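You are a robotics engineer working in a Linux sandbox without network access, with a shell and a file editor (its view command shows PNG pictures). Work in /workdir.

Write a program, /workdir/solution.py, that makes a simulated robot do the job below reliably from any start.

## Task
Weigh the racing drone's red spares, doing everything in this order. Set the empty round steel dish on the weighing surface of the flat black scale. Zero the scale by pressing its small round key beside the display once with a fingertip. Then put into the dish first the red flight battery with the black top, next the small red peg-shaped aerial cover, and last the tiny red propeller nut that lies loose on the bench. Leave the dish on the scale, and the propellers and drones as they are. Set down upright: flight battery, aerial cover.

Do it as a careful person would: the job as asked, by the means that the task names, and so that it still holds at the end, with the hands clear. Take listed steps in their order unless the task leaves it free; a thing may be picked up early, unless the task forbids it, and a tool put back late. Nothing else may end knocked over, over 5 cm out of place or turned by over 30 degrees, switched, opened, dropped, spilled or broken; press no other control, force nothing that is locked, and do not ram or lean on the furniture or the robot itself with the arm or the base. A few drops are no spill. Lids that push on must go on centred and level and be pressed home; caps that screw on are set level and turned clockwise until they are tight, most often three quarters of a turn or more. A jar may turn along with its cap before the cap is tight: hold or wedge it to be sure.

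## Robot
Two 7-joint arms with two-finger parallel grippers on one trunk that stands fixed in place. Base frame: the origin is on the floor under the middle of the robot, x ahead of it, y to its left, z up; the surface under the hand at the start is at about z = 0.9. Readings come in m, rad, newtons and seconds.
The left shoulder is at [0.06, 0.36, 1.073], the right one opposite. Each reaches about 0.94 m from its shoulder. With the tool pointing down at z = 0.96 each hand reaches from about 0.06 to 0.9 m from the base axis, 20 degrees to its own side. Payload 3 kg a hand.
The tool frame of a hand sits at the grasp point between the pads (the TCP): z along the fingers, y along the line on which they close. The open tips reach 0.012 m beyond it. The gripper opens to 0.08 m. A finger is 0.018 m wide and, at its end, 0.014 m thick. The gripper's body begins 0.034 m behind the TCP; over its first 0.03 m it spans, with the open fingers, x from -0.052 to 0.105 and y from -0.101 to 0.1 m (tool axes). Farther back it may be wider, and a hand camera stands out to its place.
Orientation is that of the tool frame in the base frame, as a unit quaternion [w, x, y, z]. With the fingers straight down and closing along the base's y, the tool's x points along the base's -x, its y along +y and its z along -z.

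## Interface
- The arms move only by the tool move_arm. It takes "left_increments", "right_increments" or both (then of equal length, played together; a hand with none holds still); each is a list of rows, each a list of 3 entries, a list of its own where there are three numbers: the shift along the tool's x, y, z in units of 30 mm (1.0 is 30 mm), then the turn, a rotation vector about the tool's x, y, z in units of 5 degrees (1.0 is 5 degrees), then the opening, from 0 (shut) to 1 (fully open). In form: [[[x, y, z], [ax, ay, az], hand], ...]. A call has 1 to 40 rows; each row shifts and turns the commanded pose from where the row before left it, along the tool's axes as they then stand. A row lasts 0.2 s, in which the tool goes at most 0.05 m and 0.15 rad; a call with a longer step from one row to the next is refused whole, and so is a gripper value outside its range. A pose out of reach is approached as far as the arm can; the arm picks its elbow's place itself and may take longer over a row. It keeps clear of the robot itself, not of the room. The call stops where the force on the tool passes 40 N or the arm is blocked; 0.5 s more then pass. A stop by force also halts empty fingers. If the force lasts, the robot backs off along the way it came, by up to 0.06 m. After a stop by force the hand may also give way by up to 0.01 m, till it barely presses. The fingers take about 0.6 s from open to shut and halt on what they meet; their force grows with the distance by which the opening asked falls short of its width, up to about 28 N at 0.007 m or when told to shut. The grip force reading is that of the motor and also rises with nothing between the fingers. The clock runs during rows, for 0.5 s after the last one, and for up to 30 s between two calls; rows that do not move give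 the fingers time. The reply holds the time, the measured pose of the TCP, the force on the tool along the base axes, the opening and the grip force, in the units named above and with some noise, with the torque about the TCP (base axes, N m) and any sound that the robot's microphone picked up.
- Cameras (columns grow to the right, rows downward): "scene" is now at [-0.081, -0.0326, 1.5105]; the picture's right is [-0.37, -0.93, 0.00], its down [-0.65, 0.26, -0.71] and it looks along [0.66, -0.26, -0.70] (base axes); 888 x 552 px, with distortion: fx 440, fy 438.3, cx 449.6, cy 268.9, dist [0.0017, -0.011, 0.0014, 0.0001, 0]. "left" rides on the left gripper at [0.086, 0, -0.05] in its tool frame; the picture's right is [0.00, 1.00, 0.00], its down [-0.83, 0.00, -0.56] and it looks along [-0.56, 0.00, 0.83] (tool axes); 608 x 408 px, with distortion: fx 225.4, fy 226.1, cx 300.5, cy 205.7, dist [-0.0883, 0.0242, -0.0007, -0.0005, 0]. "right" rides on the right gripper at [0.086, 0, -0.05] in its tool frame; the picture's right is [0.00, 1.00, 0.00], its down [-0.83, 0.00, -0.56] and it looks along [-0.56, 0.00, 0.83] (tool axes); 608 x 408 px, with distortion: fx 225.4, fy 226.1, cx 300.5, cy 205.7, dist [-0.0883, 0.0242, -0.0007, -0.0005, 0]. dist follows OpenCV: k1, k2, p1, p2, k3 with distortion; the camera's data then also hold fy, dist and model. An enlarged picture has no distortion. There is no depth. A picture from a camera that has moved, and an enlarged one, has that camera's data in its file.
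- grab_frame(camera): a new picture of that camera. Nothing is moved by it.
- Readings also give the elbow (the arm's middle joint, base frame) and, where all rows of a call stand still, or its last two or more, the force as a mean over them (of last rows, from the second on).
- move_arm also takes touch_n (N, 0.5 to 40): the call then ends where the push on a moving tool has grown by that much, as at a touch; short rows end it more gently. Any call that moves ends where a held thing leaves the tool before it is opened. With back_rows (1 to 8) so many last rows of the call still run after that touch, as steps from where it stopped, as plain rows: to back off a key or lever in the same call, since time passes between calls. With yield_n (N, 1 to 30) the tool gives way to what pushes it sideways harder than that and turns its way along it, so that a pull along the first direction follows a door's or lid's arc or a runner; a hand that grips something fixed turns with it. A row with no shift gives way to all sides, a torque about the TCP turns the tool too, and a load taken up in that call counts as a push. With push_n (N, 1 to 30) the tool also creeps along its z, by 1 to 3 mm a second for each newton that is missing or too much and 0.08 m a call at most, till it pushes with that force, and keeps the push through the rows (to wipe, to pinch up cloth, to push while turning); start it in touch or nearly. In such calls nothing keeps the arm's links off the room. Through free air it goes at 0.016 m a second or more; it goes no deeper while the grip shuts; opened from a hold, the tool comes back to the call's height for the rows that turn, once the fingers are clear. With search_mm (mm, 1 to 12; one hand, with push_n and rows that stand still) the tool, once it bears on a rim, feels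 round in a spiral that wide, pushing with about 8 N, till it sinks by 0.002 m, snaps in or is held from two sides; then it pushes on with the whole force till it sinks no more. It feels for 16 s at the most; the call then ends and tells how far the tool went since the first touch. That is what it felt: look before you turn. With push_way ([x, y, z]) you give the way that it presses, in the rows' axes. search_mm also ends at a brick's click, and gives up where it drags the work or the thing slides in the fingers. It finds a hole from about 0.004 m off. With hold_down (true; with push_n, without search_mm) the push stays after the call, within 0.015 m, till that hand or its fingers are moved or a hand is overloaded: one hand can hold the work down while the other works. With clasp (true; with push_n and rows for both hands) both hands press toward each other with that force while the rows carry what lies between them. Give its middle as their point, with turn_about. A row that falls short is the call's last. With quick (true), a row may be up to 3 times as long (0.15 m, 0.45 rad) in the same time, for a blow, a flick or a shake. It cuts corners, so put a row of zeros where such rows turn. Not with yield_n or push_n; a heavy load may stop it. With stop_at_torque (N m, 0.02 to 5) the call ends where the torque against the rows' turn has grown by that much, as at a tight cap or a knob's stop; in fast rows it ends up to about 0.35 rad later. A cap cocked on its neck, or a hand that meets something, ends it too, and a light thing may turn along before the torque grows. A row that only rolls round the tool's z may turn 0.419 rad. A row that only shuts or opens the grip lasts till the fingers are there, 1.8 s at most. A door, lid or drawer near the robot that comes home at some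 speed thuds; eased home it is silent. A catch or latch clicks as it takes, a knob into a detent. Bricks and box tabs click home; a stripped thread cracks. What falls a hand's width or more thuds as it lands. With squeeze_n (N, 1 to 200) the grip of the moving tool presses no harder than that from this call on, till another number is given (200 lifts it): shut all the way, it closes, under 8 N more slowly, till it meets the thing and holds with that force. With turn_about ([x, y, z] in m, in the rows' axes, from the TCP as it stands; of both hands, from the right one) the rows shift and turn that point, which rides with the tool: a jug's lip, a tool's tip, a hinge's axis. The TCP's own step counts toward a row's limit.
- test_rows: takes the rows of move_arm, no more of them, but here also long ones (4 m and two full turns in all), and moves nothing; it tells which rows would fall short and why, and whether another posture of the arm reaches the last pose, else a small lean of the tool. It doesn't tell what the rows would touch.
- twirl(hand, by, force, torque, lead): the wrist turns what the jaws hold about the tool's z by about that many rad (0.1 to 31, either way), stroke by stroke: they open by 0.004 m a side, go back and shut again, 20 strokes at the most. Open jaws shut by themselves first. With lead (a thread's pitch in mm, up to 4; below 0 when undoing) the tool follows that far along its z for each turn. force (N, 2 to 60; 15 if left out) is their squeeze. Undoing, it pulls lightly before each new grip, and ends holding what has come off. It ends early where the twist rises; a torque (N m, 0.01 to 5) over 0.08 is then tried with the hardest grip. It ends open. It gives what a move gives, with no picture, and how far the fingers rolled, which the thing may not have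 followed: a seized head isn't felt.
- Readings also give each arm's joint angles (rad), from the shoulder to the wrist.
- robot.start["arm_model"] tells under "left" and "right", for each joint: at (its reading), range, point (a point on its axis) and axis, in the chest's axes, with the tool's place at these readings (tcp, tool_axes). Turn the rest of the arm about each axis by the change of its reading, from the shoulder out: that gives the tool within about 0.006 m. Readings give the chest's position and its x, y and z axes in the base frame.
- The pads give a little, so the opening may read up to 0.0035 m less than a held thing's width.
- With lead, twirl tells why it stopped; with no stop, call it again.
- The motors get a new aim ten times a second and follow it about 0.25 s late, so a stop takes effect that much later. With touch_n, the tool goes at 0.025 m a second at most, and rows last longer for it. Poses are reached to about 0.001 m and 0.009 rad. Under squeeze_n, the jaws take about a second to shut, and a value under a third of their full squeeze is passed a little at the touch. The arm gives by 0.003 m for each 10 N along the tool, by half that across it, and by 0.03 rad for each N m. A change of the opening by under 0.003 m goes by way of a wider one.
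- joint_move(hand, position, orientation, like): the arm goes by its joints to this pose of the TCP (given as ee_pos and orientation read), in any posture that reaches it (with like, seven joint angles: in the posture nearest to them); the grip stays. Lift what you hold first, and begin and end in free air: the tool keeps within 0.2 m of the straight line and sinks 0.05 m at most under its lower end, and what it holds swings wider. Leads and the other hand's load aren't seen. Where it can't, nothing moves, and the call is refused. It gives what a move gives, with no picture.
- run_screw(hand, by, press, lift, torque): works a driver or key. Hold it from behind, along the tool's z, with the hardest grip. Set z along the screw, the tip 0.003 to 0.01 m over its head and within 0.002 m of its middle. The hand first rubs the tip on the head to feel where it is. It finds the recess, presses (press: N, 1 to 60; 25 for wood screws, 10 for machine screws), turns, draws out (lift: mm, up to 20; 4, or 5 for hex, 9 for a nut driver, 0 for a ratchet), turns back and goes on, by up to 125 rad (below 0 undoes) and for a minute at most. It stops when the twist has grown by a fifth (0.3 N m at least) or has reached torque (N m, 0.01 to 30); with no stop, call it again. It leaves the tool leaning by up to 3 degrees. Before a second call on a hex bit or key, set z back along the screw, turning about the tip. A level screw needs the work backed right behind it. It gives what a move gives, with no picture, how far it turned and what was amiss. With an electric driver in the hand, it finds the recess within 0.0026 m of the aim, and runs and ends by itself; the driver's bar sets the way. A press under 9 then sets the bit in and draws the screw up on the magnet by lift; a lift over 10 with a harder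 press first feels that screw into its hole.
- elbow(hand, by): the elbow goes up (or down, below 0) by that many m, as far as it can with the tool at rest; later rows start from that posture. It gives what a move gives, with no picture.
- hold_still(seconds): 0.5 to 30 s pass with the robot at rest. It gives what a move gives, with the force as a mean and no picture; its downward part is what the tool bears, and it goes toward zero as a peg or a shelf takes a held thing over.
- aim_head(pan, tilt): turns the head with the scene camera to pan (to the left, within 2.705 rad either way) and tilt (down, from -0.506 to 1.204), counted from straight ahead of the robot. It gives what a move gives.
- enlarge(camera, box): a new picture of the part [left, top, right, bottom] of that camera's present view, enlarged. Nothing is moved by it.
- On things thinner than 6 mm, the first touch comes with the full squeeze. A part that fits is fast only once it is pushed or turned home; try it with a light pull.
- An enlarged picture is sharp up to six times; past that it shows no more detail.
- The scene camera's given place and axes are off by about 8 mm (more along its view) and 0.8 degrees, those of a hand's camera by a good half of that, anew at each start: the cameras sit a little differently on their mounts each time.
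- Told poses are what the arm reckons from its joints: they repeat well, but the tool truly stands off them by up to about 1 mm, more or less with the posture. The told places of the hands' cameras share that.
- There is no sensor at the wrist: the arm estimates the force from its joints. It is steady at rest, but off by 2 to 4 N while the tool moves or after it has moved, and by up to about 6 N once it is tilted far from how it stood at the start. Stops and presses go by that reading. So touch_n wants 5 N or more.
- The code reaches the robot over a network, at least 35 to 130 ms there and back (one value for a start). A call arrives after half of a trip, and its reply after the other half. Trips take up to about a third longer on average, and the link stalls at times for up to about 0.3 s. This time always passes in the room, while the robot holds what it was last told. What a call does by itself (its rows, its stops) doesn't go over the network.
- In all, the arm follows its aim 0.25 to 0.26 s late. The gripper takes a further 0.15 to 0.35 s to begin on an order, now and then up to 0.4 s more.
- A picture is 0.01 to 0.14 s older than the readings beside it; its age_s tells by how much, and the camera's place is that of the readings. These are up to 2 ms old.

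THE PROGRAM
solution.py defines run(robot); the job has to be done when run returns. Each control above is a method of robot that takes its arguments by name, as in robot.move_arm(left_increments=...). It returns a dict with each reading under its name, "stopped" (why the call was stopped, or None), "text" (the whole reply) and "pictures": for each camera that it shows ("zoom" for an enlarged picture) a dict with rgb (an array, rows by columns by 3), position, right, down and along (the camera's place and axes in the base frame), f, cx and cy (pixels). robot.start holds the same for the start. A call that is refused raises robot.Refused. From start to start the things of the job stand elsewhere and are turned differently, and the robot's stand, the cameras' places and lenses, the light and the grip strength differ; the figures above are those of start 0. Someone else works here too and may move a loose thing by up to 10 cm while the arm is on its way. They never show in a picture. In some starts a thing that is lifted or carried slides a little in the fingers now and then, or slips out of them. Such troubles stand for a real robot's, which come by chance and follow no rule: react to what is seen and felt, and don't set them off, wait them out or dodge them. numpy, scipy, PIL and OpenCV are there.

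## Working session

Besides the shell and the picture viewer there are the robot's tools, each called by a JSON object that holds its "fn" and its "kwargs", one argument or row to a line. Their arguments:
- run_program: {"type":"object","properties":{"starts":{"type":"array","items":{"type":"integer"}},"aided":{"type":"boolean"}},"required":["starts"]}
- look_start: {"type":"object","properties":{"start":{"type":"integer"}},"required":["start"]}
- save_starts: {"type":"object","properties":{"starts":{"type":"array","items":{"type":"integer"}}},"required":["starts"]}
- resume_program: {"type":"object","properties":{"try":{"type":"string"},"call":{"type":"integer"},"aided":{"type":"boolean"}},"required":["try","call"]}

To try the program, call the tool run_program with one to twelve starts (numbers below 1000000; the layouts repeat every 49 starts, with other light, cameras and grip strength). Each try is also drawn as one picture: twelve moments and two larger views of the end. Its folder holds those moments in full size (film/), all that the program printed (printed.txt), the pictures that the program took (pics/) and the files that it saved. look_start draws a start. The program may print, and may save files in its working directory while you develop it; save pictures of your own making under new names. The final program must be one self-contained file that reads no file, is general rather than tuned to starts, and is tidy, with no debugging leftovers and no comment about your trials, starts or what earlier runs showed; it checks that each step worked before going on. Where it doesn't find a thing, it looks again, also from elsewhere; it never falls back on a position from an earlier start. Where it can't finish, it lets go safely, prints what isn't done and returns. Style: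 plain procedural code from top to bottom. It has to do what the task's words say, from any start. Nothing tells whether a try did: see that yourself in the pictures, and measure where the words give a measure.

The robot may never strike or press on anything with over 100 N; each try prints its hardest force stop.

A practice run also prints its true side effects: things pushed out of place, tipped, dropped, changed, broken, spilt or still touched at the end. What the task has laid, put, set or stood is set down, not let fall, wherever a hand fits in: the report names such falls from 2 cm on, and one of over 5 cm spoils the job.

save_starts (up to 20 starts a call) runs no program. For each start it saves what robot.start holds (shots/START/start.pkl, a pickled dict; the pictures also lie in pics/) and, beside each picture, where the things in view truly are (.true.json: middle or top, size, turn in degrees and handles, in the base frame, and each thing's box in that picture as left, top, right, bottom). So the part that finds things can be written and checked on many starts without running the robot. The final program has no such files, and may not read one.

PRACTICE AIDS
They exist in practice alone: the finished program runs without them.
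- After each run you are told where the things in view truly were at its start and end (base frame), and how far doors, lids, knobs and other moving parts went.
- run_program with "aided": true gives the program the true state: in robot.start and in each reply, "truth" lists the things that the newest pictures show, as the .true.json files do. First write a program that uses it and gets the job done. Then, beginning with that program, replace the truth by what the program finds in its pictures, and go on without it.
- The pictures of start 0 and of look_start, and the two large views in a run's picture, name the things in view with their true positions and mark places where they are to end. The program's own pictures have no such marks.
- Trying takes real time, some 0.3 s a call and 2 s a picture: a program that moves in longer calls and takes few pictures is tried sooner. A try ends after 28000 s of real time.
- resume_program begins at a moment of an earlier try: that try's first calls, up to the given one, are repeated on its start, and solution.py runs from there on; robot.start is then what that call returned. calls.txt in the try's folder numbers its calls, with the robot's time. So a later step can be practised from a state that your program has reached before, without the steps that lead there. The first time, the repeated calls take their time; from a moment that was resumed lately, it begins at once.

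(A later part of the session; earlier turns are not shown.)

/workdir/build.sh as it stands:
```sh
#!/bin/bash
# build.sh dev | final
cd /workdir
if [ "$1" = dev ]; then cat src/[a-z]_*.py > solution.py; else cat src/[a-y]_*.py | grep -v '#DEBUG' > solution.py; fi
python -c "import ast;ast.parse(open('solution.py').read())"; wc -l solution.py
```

```bash
cd /workdir && ./build.sh dev && wc -l solution.py && cat src/e_job.py
```

```text
1357 solution.py
1357 solution.py
# ---------------------------------------------------------------- picking and placing

def all_grasps(name):
    grasps = [(merit - 0.1 * (hand == 'left'), hand, stance)
              for hand in SIDE for merit, stance in plan_grasps(hand, name)]
    if not grasps:
        raise RuntimeError(f'the {name} is out of reach')
    return sorted(grasps, key=lambda grasp: -grasp[0])


def pick(hand, name, stance, strictness):
    """Come down on a thing, looking at it on the way, grip it and lift it. Tells if that worked."""
    engage(hand)
    arms[hand]['gap'] = OPENING[name]
    over = {'dish': 0.05, 'battery': 0.045, 'cover': 0.032, 'nut': 0.02}[name]
    if not travel(hand, raised(hand, stance, over + 0.05)):
        return False
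    for height in (over, 0):
        before = middle(name)
        if not accept(name, refine(name, [snap(hand)], *things[name], 0.003), strictness):
            return False
        if norm(middle(name) - before) > 0.008:
            return False
        stance = (stance[0] + middle(name) - before, *stance[1:])
        shift_to(hand, raised(hand, stance, height), 0.005, touch_n=9)
    if arrived(hand, stance):
        if name == 'nut':
            feel_down(hand)
        set_gap(hand, 0.0, squeeze_n=14 if name == 'nut' else 200)
    if arms[hand]['gap'] or not gripping(hand, name):
        set_gap(hand, OPENING[name])
        shift_to(hand, raised(hand, stance, over))
        return False
    position, axes = held_as(name, stance_of(hand))
    if name != 'dish':
        position[1] -= (position - axes[:, 2] * (position @ axes[:, 2]))[1]     # the fingers centre it
    arms[hand]['load'] = (name, (position, axes))
    draw_out(hand, name)
    shift_to(hand, raised(hand, stance_of(hand), 0.02), 0.008)
    return still_held(hand)


def feel_down(hand):
    """Lower the fingertips onto what the flat nut lies on, and slide them around it.

    Where it has rolled under the edge of the scale or the dish, this eases that a little aside.
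    """
    position, axes, _ = stance_of(hand)
    follow(hand, [(position - UP * 0.006, axes)], 0.001, touch_n=5)
    position = stance_of(hand)[0] + UP * 0.0003
    way = (middle('nut') - position) * [1, 1, 0]
    way *= max(1 - 0.003 / norm(way), 0)
    follow(hand, [(position, axes), (position + way, axes)], 0.002)
    if distance_to('scale', middle('nut')) < 0.02:
        for name in things.keys() - {'nut'}:
            if middle(name)[2] > middle('nut')[2]:
                things[name] = (things[name][0] + 0.7 * way, things[name][1])


def draw_out(hand, name):
    """Slide the load out from under whatever overhangs it, such as a propeller's blade."""
    position, axes, swivel = stance_of(hand)
    far, yaws = lattice(np.arange(0, 0.04, 0.005), range(0, 360, 20)).T
    shifts = far[:, None] * spin(yaws)[..., 0]
    points = point_of(name, hull(name)) + UP * 0.015
    if room(points + UP * 0.02, name).min() < 0.008:
        joints, reached = posture(hand, position + shifts, axes, np.full(len(shifts), swivel))
        merit = (ramp(room(points + shifts[:, None], name).min(1), 0, 0.014)
                 + ease(hand, joints, OPENING[name], name) - 8 * far - 9 * ~reached)
        shift = shifts[merit.argmax()]
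        for share in (0, 1):
            shift_to(hand, (position + share * shift + UP * 0.002, axes, swivel), 0.005)


def lower(hand):
    """Lower the load till it touches. Tells if that was low enough for it to be borne."""
    name = arms[hand]['load'][0]
    snap(hand), snap_head(middle(name))  #DEBUG
    for _ in range(4):
        position, axes, _ = stance_of(hand)
        drop = point_of(name, hull(name))[:, 2].min() - ground(name, middle(name))[2]
        touched = follow(hand, [(position - UP * (max(drop, 0) + 0.008), axes)], 0.002, touch_n=6)
        if not still_held(hand):
            break
        if touched and position[2] - stance_of(hand)[0][2] > drop - 0.016:
            return True
    return False


def let_go(hand):
    """Open the fingers, at first only a little, and rise clear of the load."""
    name = arms[hand]['load'][0]
    set_gap(hand, float(reading(hand, 'finger_gap')) + 0.006)
    set_gap(hand, OPENING[name] - 0.004)
    arms[hand]['load'] = None
    position, axes = things[name]
    things[name] = (ground(name, position), spin(np.degrees(np.arctan2(axes[1, 0], axes[0, 0]))))
    shift_to(hand, raised(hand, stance_of(hand), 0.08), 0.01)


def put(hand, goals):
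    """Set the load down on the best of the goals, or else on the bench. Tells if it was held to the end."""
    name, held = arms[hand]['load']
    for places in (goals, on_bench):
        stance = plan_place(hand, name, held, stance_of(hand), places(name))[1]
        borne = stance and travel(hand, raised(hand, stance, 0.025)) and lower(hand)
        if not still_held(hand):
            return False
        if borne:
            break
    let_go(hand)
    return True


def transfer(name, goals, strictness):
    """One attempt at moving a thing to a goal, or to a better place for a new grasp; then look at it."""
    grasps = all_grasps(name)
    merit, hand, stance = plan_transfer(name, grasps, goals(name))
    awkward = merit < min(grasps[0][0] - 0.15, 0.3) and name not in state['regrasped']
    if awkward or hand is None or not upright(name):
        goals = on_bench
        merit, hand, stance = plan_transfer(name, grasps, goals(name))
    if hand is None:
        raise RuntimeError(f'there is no way to grasp the {name}')
    done = pick(hand, name, stance, strictness) and put(hand, goals)
    if done and awkward:
        state['regrasped'].add(name)
    if not (done and accept(name, locate(name, [snap(hand)], things[name][0], 0.025))):
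        search(name)
    return done


def in_place(name):
    """Whether a thing, as last seen, is where the job wants it."""
    if name == 'dish':
        return norm(things[name][0] - point_of('scale', PAN)) < 0.014
    inside = norm(things[name][0] - point_of('dish', UP * DISH_FLOOR[1])) < DISH_FLOOR[0] - RADIUS[name] / 2
    return inside and upright(name)


def bring(name, goals):
    """Move a thing to one of the goals. If it falls there, it is taken up again and set down.

    Where it is found again unmoved after a failed attempt, a poorer close look will do.
    """
    strictness, fallen_in = 0.75, 0
    for _ in range(10):
        before = middle(name)
        done = transfer(name, goals, strictness)
        there = (done and upright(name)) if goals is on_bench else in_place(name)
        fallen_in = fallen_in + 1 if there else 0
        if there and (done or fallen_in > 3):
            return
        strictness = strictness - 0.3 if norm(middle(name) - before) < 0.005 else 0.75
    raise RuntimeError(f'the {name} does not get to its place')


def cut_off(name):
    """Whether the dish and the battery, once on the scale, would be in the arm's way, or add to a tight reach."""
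    now, actual = all_grasps(name)[0][0], dict(things)
    for other, goals in (('dish', on_scale), ('battery', in_dish)):
        spots, axes, costs = goals(other)
        things[other] = (spots[costs.argmin()], axes[0])
    later = all_grasps(name)[0][0]
    things.update(actual)
    state['cut'] = now, later  #DEBUG
    return later < max(now - 0.15, -0.6)


# ---------------------------------------------------------------- the scale

def read_display():
    """Look at the display: how long its writing is, or None if it is not where it should be."""
    view = look_over(point_of('scale', DISPLAY), 150)
    step = 0.0005
    across, along = np.arange(-0.018, 0.018, step), np.arange(-0.036, 0.036, step)
    row, column, _ = pixels(view, point_of('scale', DISPLAY + lattice(across, along, [0])))
    colour = view['colour'][row, column].reshape(len(across), -1, 3)
    r, g, b = cv2.split(cv2.GaussianBlur(colour, (0, 0), 2))
    green = ndimage.binary_opening((g > r + 1) & (g > b + 3), iterations=2).astype(np.uint8)
    state['green'] = green.mean()  #DEBUG
    if green.mean() < 0.3:
        return None
    face = ndimage.binary_erosion(cv2.fillConvexPoly(green, cv2.convexHull(cv2.findNonZero(green)), 1), iterations=6)
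    ink = face & (colour[..., 1] < 0.75 * ndimage.grey_closing(colour[..., 1], 11))
    written = np.flatnonzero(ndimage.binary_opening(ink).sum(0) > 2)
    return np.ptp(written) * step if len(written) else None


def press_key():
    """Press the zero key with the shut fingertips, turned for the most room. Tells if it clicked."""
    yaws = np.arange(-180.0, 180, 5)
    position, axes, options = point_of('scale', KEY) + UP * 0.012, tool_axes(yaws), []
    for hand in SIDE:
        joints, reached = posture(hand, position, axes, 0 * yaws)
        merit = ease(hand, joints, 0.0, 'scale') - strain(joints) - 9 * ~reached - 0.1 * (hand == 'left')
        options.append((merit.max(), hand, (position, axes[merit.argmax()], 0.0)))
    _, hand, stance = max(options, key=lambda option: option[0])
    engage(hand)
    arms[hand]['gap'] = 0.0
    if not travel(hand, raised(hand, stance, 0.06)):
        return False
    shift_to(hand, raised(hand, stance, 0.012))
    follow(hand, [(stance[0] - UP * 0.006, stance[1])], 0.002, touch_n=7)
    clicked = 'click' in state['readings']['text']
    shift_to(hand, raised(hand, stance, 0.06))
    return clicked


def zero_scale():
    """Press the key with the dish in its place; a press that took is never repeated."""
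    for _ in range(4):
        before = read_display()
        if before is None:
            search('scale')
        if not in_place('dish'):
            bring('dish', on_scale)
            continue
        clicked = press_key()
        after = read_display()
        if after and after < ZERO_WRITING:
            return
        if clicked:
            print('The key clicked, but zero could not be read on the display.')
            return
    raise RuntimeError('the zero key does not respond')


# ---------------------------------------------------------------- the job

def check_result():
    """Look into the dish from three sides, and say what is not in its place."""
    views = [look_over(things['dish'][0], yaw, 0.22) for yaw in (170, 90, 10)]
    for name in ('battery', 'cover', 'nut'):
        if not (accept(name, locate(name, views, things[name][0], 0.03), 0.7) and in_place(name)):
            print(f'Not done: the {name} is not seen in its place.')


def run(robot):
    state.update(robot=robot, readings=robot.start, regrasped=set(),
                 outlines={name: outline(name, 0.35 * SIGHTS, 500) for name in HEIGHT})
    mounts.update({camera: np.zeros(6) for camera in ('scene', 'left', 'right')})
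    arms.update({hand: {'gap': 0.08, 'swivel': 0.0, 'drift': 0.0, 'load': None, 'parked': True} for hand in SIDE})
    to_do = ['dish onto the scale', 'zeroing', 'battery into the dish', 'cover into the dish', 'nut into the dish']
    try:
        survey()
        if cut_off('cover'):
            bring('cover', on_bench)
        bring('dish', on_scale)
        to_do.pop(0)
        zero_scale()
        to_do.pop(0)
        for name in ('battery', 'cover', 'nut'):
            bring(name, in_dish)
            to_do.pop(0)
        check_result()
    except (RuntimeError, robot.Refused) as trouble:
        print(f'Stopped because {trouble}. Not done: {", ".join(to_do) or "the last check"}.')
    for hand in SIDE:
        if still_held(hand):
            put(hand, on_bench)
        park(hand)
```

```bash
cd /workdir && cat src/a_head.py src/c_plan.py
```

```text
"""Weigh the racing drone's red spares.

The hands first fly over the bench to calibrate the cameras, map the clutter and find the
things. Every grasp and set-down is then chosen for its clearance in that map, corrected by a
close look, and checked by the finger gap and by another look.
"""
import itertools

import cv2
import numpy as np
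from scipy import ndimage
from scipy.optimize import least_squares
from scipy.spatial.transform import Rotation

UP = np.array([0.0, 0.0, 1.0])
BENCH = 0.9
SIDE = {'left': 1, 'right': -1}

# Shapes of the things, each in a frame at the middle of its foot with z up.
HEIGHT = {'scale': 0.018, 'dish': 0.042, 'battery': 0.074, 'cover': 0.029, 'nut': 0.007}
RADIUS = {'scale': 0.095, 'dish': 0.074, 'battery': 0.025, 'cover': 0.0125, 'nut': 0.006}
DISH_FLOOR = (0.0615, 0.014)                # radius and height
PAN = np.array([-0.018, 0.0, 0.018])        # middle of the weighing surface
KEY = np.array([0.074, 0.049, 0.021])       # top of the zero key
DISPLAY = np.array([0.074, 0.0, 0.018])     # middle of the display
ZERO_WRITING = 0.036                        # "0 g" is shorter than this on it, a weight is longer

# The grid over the bench in which the clutter is mapped.
CELL = 0.004
CORNER = np.array([0.14, -0.62, BENCH])
CELLS = np.array([240, 300, 90])

# Directions, spread evenly over the sphere, from which the things' outlines are tabulated.
SIGHTS = np.array([(np.sqrt(1 - z * z) * np.cos(2.39996 * k), np.sqrt(1 - z * z) * np.sin(2.39996 * k), z)
                   for k, z in enumerate(np.linspace(-1, 1, 400))])

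rng = np.random.default_rng(0)
state = {}      # the robot, its last readings and the maps
mounts = {}     # camera -> shift and turn of the camera on its mount
gains = {}      # camera -> white balance
things = {}     # name -> (position, axes) where it was last seen
arms = {}       # hand -> commanded opening, elbow swivel and load


# ---------------------------------------------------------------- geometry

def unit(v):
    return v / np.maximum(np.linalg.norm(v, axis=-1, keepdims=True), 1e-9)


def dot(a, b):
    return (a * b).sum(-1, keepdims=True)


def norm(v):
    return np.linalg.norm(v, axis=-1)


def ramp(x, zero, one):
    return np.clip((x - zero) / (one - zero), 0, 1)


def apply(axes, v):
    return (axes @ np.asarray(v)[..., None])[..., 0]


def turn(order, *degrees):
    """Rotation matrices from Euler angles, which may be arrays."""
    angles = np.stack(np.broadcast_arrays(*degrees), -1).astype(float)
    return Rotation.from_euler(order, angles, degrees=True).as_matrix()


def spin(yaw):
    return turn('ZX', yaw, 0)


def tool_axes(yaw, lean=0, bank=0):
    """Fingers down, turned by yaw, banked along the closing line and leant about it."""
    return turn('ZXY', yaw, bank, lean) @ np.diag([-1.0, 1.0, -1.0])


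def lattice(*ticks):
    return np.stack(np.meshgrid(*ticks, indexing='ij'), -1).reshape(-1, len(ticks))


def block(*excess):
    """Signed distance to a box or cylinder, from the excess over each of its bounds."""
    excess = np.stack(excess)
    return np.sqrt((np.maximum(excess, 0) ** 2).sum(0)) + np.minimum(excess.max(0), 0)


def solid(name, points):
    """Signed distance to a thing from points in its own frame."""
    x, y, z = np.moveaxis(points, -1, 0)
    r, level = np.hypot(x, y), np.maximum(-z, z - HEIGHT[name])
    if name == 'scale':
        return block(block(abs(x) - 0.08, abs(y) - 0.059) - 0.015, level)
    if name == 'battery':
        return block(abs(x) - 0.0172, abs(y) - 0.0155, level + 0.002) - 0.002
    if name == 'dish':
        wall = 0.94 * (r - RADIUS[name]) + 0.34 * (HEIGHT[name] - z)
        return np.minimum(block(abs(wall + 0.001) - 0.0015, level),
                          block(wall, np.maximum(-z, z - DISH_FLOOR[1])))
    shaft, flange = (0.008, 0.003) if name == 'cover' else (0.0042, 0.002)
    return np.minimum(block(r - shaft, level), block(r - RADIUS[name], np.maximum(-z, z - flange)))


def distance_to(name, points):
    position, axes = things[name]
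    return solid(name, (points - position) @ axes)


def point_of(name, local):
    position, axes = things[name]
    return position + apply(axes, local)


def middle(name):
    return point_of(name, UP * HEIGHT[name] / 2)


def ground(name, points):
    """The points, lowered onto what would bear that thing there: bench, scale or dish."""
    points = points * [1, 1, 0] + UP * BENCH
    if name != 'scale':
        points[..., 2] += HEIGHT['scale'] * (distance_to('scale', points + UP * 0.01) < 0)
    if name not in ('scale', 'dish'):
        floor = point_of('dish', UP * DISH_FLOOR[1])
        inside = norm((points - floor)[..., :2]) < DISH_FLOOR[0]
        points[..., 2] = np.where(inside, floor[2], points[..., 2])
    return points


# ---------------------------------------------------------------- the shape of the arms

def beads(start, end, radius, count):
    return [(*point, radius) for point in np.linspace(start, end, count)]


# The right arm's links (length, offset, twist) and joint ranges; the left arm is its mirror image.
LINKS = [(0, 0, 0), (0, 0, -90), (0, 0.316, 90), (0.0825, 0, 90), (-0.0825, 0.384, -90), (0, 0, 90), (0.088, 0, 90)]
RANGES = np.array([[-2.8, -1.67, -2.8, 0.15, -2.8, -0.52, -3.6], [2.8, 1.67, 2.8, 2.9, 2.8, 3.0, 2.03]])

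# Spheres (x, y, z, radius) that fill the links, by the number of the link's frame; 7 is the tool's.
BULK = {
    1: beads((0, -0.08, 0), (0, -0.19, 0), 0.062, 4),
    2: beads((0, 0, -0.1), (0, 0, -0.06), 0.06, 2) + beads((0.0825, 0.02, 0), (0.0825, 0.06, 0), 0.058, 2)
    + [(0.04, 0.03, -0.035, 0.06)],
    3: beads((0, 0, 0.02), (0, 0, 0.06), 0.058, 2) + beads((-0.0825, 0.06, 0), (-0.0825, 0.1, 0), 0.058, 2)
    + [(-0.04, 0.035, 0.03, 0.06)],
    4: beads((0, 0, -0.25), (0, 0, -0.2), 0.057, 3) + beads((0, 0.025, -0.16), (0, 0.06, -0.1), 0.048, 3)
    + beads((0, 0.08, -0.07), (0, 0.08, 0), 0.048, 3) + [(0, 0.04, 0, 0.052)],
    5: [(0, 0, -0.005, 0.052), (0.045, 0, 0, 0.05)] + beads((0.088, 0.035, 0), (0.088, -0.02, 0), 0.047, 3),
    6: [(0, 0, 0.07, 0.047), (0.035, 0.035, 0.08, 0.028), (0.05, 0.05, 0.083, 0.022)],
    7: beads((0, -0.085, -0.052), (0, 0.085, -0.052), 0.021, 12) + beads((0, -0.08, -0.085), (0, 0.08, -0.085), 0.025, 8)
    + [(0.093, 0, -0.066, 0.022)] + beads((0.04, 0, -0.091), (0.07, 0, -0.079), 0.008, 3)
    + [(-0.047, y, z, 0.006) for y in (-0.012, 0.012) for z in (-0.053, -0.08)],
}
FINGER = np.array([(x, y, z) for x in (-0.008, 0.008) for z, inner, outer in (
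    (0.011, 0.001, 0.014), (-0.004, 0.001, 0.016), (-0.012, 0.001, 0.024), (-0.021, 0.008, 0.033), (-0.03, 0.008, 0.04))
    for y in (inner, (inner + outer) / 2, outer)])
COMFORT = np.array([0.025] * 6 + [0.014, 0.006])    # room wanted by the links, the hand and the fingers
HAND_CAMERA = np.array([0.086, 0.0, -0.05])


def shoulder(hand):
    return np.array([0.06, 0.36 * SIDE[hand], 1.073])


def frames(hand, joints):
    """Position and axes of each link, and last of the tool, at these joint angles."""
    mirror = np.diag([1.0, -SIDE[hand], 1.0])
    angles = np.degrees(joints) * [1, 1, 1, -1, 1, -1, 1] + [0, 0, 0, 0, 0, 180, 45]
    position, axes, chain = shoulder(hand), mirror, []
    for k, (length, offset, twist) in enumerate(LINKS):
        position = position + length * axes[..., 0]
        axes = axes @ turn('XZ', twist, angles[..., k])
        position = position + offset * axes[..., 2]
        chain.append((position, axes))
    return chain + [(position + 0.207 * axes[..., 2], axes @ spin(135) @ mirror)]


def posture(hand, position, axes, swivel):
    """Joint angles for a stance (a tool pose, and the elbow's swing inward in degrees), and if it has any."""
    def angle(start, end, about):
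        return np.arctan2(dot(np.cross(start, end), about), dot(start, end))

    mirror = np.array([1.0, -SIDE[hand], 1.0])
    along, closing = axes[..., 2] * mirror, axes[..., 1] * mirror * mirror[1]
    upper, lower = np.hypot(0.316, 0.0825), np.hypot(0.384, 0.0825)
    flange = (position - shoulder(hand)) * mirror - 0.207 * along
    aside = unit(np.cross(flange, along))
    swivel = np.radians(swivel)[..., None]
    roll = 0 * swivel
    for k in range(14):     # bisect for where the wrist sits around the tool's axis
        knuckle = np.cos(roll) * np.cross(along, aside) + np.sin(roll) * aside
        wrist = flange - 0.088 * knuckle
        span, out = norm(wrist)[..., None], unit(wrist)
        inward = unit(np.cross(UP, out))
        bulge = np.cos(swivel) * np.cross(out, inward) + np.sin(swivel) * inward
        rise, fall = (np.arccos(np.clip((a * a + span * span - b * b) / (2 * a * span), -1, 1)) + np.arcsin(0.0825 / a)
                      for a, b in ((upper, lower), (lower, upper)))
        forearm = np.cos(fall) * out - np.sin(fall) * bulge
        miss = dot(forearm, np.cross(knuckle, along))
        roll = roll + np.sign(miss) * 0.7 / 2 ** k
    arm = np.cos(rise) * out + np.sin(rise) * bulge
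    elbow_axis, wrist_axis = np.cross(bulge, out), unit(np.cross(forearm, along))
    joints = np.concatenate([
        np.arctan2(arm[..., 1:2], arm[..., :1]), np.arccos(arm[..., 2:]),
        angle(unit(np.cross(UP, arm)), elbow_axis, arm), rise + fall,
        angle(elbow_axis, wrist_axis, forearm), angle(forearm, along, wrist_axis),
        (angle(wrist_axis, closing, along) + 3.927) % (2 * np.pi) - 3.927], -1)
    back = joints[..., :3] * [1, -1, 1] - np.pi * np.sign(joints[..., :3]) * [1, 0, 1]
    joints[..., :3] = np.where(abs(joints[..., 2:3]) > 2.4, back, joints[..., :3])
    return joints, ((abs(miss) < 1e-3) & (dot(forearm, knuckle) > 0.15) & (span < upper + lower - 0.0005)
                    & (joints > RANGES[0]) & (joints < RANGES[1])).all(-1)


def swivel_of(hand, joints):
    elbow, wrist = (link[0] - shoulder(hand) for link in frames(hand, joints)[3:5])
    leftward = unit(np.cross(UP, wrist))
    return -SIDE[hand] * np.degrees(np.arctan2(elbow @ leftward, elbow @ np.cross(unit(wrist), leftward)))


def stretched(joints):
    return joints[..., 3] < 1.25


def raised(hand, stance, height):
    """A stance that much higher: straight up, or where the arm is stretched, about the shoulder and a little back."""
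    position, axes, swivel = stance
    if not stretched(posture(hand, *stance)[0]):
        return position + UP * height, axes, swivel
    arm = position - shoulder(hand)
    lift = Rotation.from_rotvec(unit(np.cross(arm, UP)) * height / norm(arm[:2])).as_matrix()
    return shoulder(hand) + lift @ arm * (1 - 0.12 * min(height, 0.15)), lift @ axes, swivel


# ---------------------------------------------------------------- choosing grasps and places

def room(points, without=None):
    """Distance from points to the bench, the clutter and all things but one."""
    cells = np.moveaxis((points - CORNER) / CELL, -1, 0)
    free = np.minimum(ndimage.map_coordinates(state['room'], cells, order=1, mode='nearest'), points[..., 2] - BENCH)
    for name in things.keys() - {without}:
        near = abs(points - middle(name)).max(-1) < RADIUS[name] + 0.11
        free[near] = np.minimum(free[near], distance_to(name, points[near]) - 0.004 * (name == 'battery'))
    return free


def placed(position, axes, points):
    return position[..., None, :] + points @ np.swapaxes(axes, -1, -2)


def clearances(hand, joints, gap, without, floor):
    """The room around each part of the arm, last the fingers, whose tips may come down to the floor."""
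    chain, parts = frames(hand, joints), []
    for link, spheres in BULK.items():
        spheres = np.array(spheres)
        parts.append((room(placed(*chain[link], spheres[:, :3]), without) - spheres[:, 3]).min(-1))
    fingers = FINGER + [0, gap / 2, 0]
    points = placed(*chain[7], np.r_[fingers, fingers * [1, -1, 1]])
    points[..., 2] = np.maximum(points[..., 2], floor + 0.007)
    return np.stack(parts + [room(points, without).min(-1) - 0.001], -1)


def ease(hand, joints, gap, without=None, floor=BENCH, wanted=COMFORT):
    """A mark for the arm's clearance in each posture: 1 is as wanted, -0.5 is touching."""
    shares = clearances(hand, joints, gap, without, floor) / wanted
    return np.interp(shares.min(-1), (-9, 0, 0.5, 1), (-18, -0.5, 0.5, 1))


def strain(joints):
    """A cost for postures with the wrist rolled nearly to its stop, or the elbow nearly straight."""
    return 0.2 * ramp(abs(joints[..., 6] - RANGES[:, 6].mean()), 2.3, 2.8) + 0.3 * ramp(joints[..., 3], 0.72, 0.54)


def hull(name):
    """Points around a thing, in its own frame."""
    yaws, levels = lattice(range(0, 360, 15), (0, 0.5, 1)).T
    return RADIUS[name] * spin(yaws)[..., 0] + HEIGHT[name] * levels[:, None] * UP


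def upright(name):
    return things[name][1][2, 2] > 0.9


OPENING = {'dish': 0.03, 'battery': 0.054, 'cover': 0.038, 'nut': 0.026}
GRIPPED = {'dish': (0.0015, 0.012), 'battery': (0.029, 0.044), 'cover': (0.011, 0.028), 'nut': (0.003, 0.014)}


def grasp_stances(name, choices):
    """Stances for grasps given as (yaw, lean, bank, swivel, height of the grip, way short of the axis)."""
    position, axes = things[name]
    yaw, lean, bank, swivel, height, short = choices.T
    height = height - 0.0035 * ramp(short, 0.0045, 0.0065)      # fingers that barely reach must grip lower
    points = position + height[:, None] * axes[:, 2]
    if name == 'battery' or not upright(name):
        column, step = (0, 90) if upright(name) else (2, 180)
        heading = np.degrees(np.arctan2(axes[1, column], axes[0, column]))
        yaw = heading + step * np.round((yaw - heading) / step)
    elif name == 'dish':
        side = np.where(bank > 0, 1, -1)
        points = points - 0.069 * side[:, None] * spin(yaw)[..., 1]
        bank = 17 * side
    tool = tool_axes(yaw, lean, bank)
    points = points + short[:, None] * spin(yaw)[..., 0]
    tips = abs(tool[:, 2]) @ [0.009, OPENING[name] / 2 + 0.012, 0.012]
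    points[:, 2] = np.maximum(points[:, 2], ground(name, middle(name))[2] + tips + 0.001)
    return points, tool, swivel


def plan_grasps(hand, name):
    """The best ways for a hand to grasp a thing, no two alike: a list of (merit, stance)."""
    lean, bank, height, short = {
        'dish': ((-15, 25), 1, (0.03, 0.034), (0, 0)),
        'battery': ((-20, 45), 0, (0.055, 0.066), (0, 0)),
        'cover': ((-20, 64), 12, (0.02, 0.026), (0, 0.0065)),
        'nut': ((-30, 30), 0, (0, 0), (-0.022, 0.022))}[name]
    if not upright(name):
        lean, bank, height, short = (-60, 60), 0, (0.66 * HEIGHT[name], 0.72 * HEIGHT[name]), (0, 0)
    low, high = np.array([(-200, 200), lean, (-bank, bank), (-30, 100), height, short]).T
    plain = np.array([0, 0, 0, 0, height[0], 0])
    choices = rng.uniform(low, high, (12000, 6))
    choices[:600] = np.where(rng.random((600, 6)) < [0, 0.4, 0.9 * (name != 'dish'), 1, 0.5, 1], plain, choices[:600])
    for shrink in (0.06, 0.05, 0.04, 0.03, 0.02, 0.015, 0.01, 0):
        position, axes, swivel = grasp_stances(name, choices)
        joints, reached = posture(hand, position, axes, swivel)
        usable = np.flatnonzero(reached & (stretched(joints) | (swivel == 0)))[:2500]
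        choices, position, axes, joints = choices[usable], position[usable], axes[usable], joints[usable]
        if not len(usable):
            return []
        eye = position + apply(axes, HAND_CAMERA) + UP * 0.05
        sight = room(np.linspace(eye, middle(name) + UP * 0.015, 14, axis=1), name).min(1)
        merit = (ease(hand, joints, OPENING[name], name, ground(name, middle(name))[2])
                 - abs(choices - plain) @ [0, 0.01 if name == 'nut' else 0.004 * upright(name), 0.01, 0.001, 12, 50]
                 - 0.2 * ramp(sight, 0.012, 0) - 0.1 * stretched(joints) - strain(joints)
                 - 0.1 * (name == 'battery') * abs(axes[..., 1] @ things[name][1][:, 1]))
        order = np.argsort(-merit)
        kinds = np.c_[np.arctan2(axes[:, 1, 1], axes[:, 0, 1]) // 0.5, np.round(choices[:, 1] / 10)]
        best = order[np.sort(np.unique(kinds[order], axis=0, return_index=True)[1])][:50]
        grasps = [(merit[k], (position[k], axes[k], choices[k, 3])) for k in best]
        parents = np.repeat(choices[np.r_[order[:15], best[:15]]], 30, 0)
        noise = rng.normal(size=parents.shape) * (high - low) * shrink * [0.5, 1, 4, 1, 4, 4]
        noise[parents[:, 3] == 0, 3] = 0
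        choices = np.r_[choices[best], np.clip(parents + noise, low, high)]
    return grasps


def held_as(name, stance):
    """A thing's pose in the frame of the tool."""
    position, axes = things[name]
    return (position - stance[0]) @ stance[1], stance[1].T @ axes


def plan_place(hand, name, held, grasp, goals):
    """The best of the goals (positions, axes, costs) for a thing held since that grasp: merit and stance."""
    spots, turned, costs = goals
    axes = turned @ held[1].T
    position = spots - apply(axes, held[0])
    joints, reached = posture(hand, position, axes, np.zeros(len(axes)))
    usable = np.flatnonzero(reached & ~stretched(joints))
    if not len(usable):
        return -9, None
    merit = ease(hand, joints[usable], OPENING[name] - 0.004, name, spots[0, 2]) - costs[usable]
    merit -= strain(joints[usable]) + (0.12 if name == 'nut' else 0.04) * abs(joints[usable, 6] - posture(hand, *grasp)[0][6])
    best = usable[merit.argmax()]
    return merit.max(), (position[best], axes[best], 0.0)


def plan_transfer(name, grasps, goals):
    """Of grasps (merit, hand, stance), the one that best allows one of the goals: merit, hand, stance."""
    best, best_rank = (-9, None, None), -99
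    for merit, hand, stance in grasps[:40]:
        if 1.3 * merit + 0.3 < best_rank + 0.03:
            break
        place = plan_place(hand, name, held_as(name, stance), stance, goals)[0]
        rank = min(merit, place) + 0.3 * (merit + place)
        if rank > best_rank and place > -9:
            best, best_rank = (min(merit, place), hand, stance), rank
    return best


def standing(spots, costs, step):
    """Goals for a thing upright on each of the spots, turned every way."""
    yaws = np.arange(0, 360, step)
    return np.repeat(spots, len(yaws), 0), spin(np.tile(yaws, len(spots))), np.repeat(costs, len(yaws))


def on_scale(name):
    return standing(point_of('scale', PAN)[None], [0.0], 5)


def in_dish(name):
    """Goals on a ring in the dish, well apart from what is there already."""
    ring = {'battery': 0.031, 'cover': 0.036, 'nut': 0.038}[name]
    spots = point_of('dish', UP * DISH_FLOOR[1]) + ring * spin(np.arange(0, 360, 20))[..., 0]
    costs = np.zeros(len(spots))
    for other in things.keys() - {'scale', 'dish', name}:
        costs += 3 * ramp(distance_to(other, spots + UP * 0.002) - RADIUS[name], 0.012, 0)
    if name == 'battery':
        costs += 0.4 * ramp(norm(spots - shoulder('right')) - norm(spots - shoulder('right')).min(), 0, 2 * ring)
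    return standing(spots[costs < 1], costs[costs < 1], 15)


def on_bench(name):
    """Goals on the widest stretches of bare bench near the scale."""
    spots = bench_cells()[::3, ::3].reshape(-1, 3)
    width = ndimage.distance_transform_edt(state['bare'] & (state['heights'] == 0), CELL)[::3, ::3].ravel()
    for other in things.keys() - {name}:
        width = np.minimum(width, distance_to(other, spots + UP * 0.005) - 0.01)
    costs = (ramp(width, 0.07, 0.02) + 0.5 * norm(spots - middle(name))
             + 3 * (norm(spots - shoulder('right')) - 0.6).clip(0))
    chosen = []
    while len(chosen) < 6:
        apart = [norm(spots - spots[k]) > 0.05 for k in chosen]
        chosen.append(np.where(np.all(apart, 0), costs, 99).argmin())
    return standing(spots[chosen], costs[chosen] - costs.min(), 15)
```

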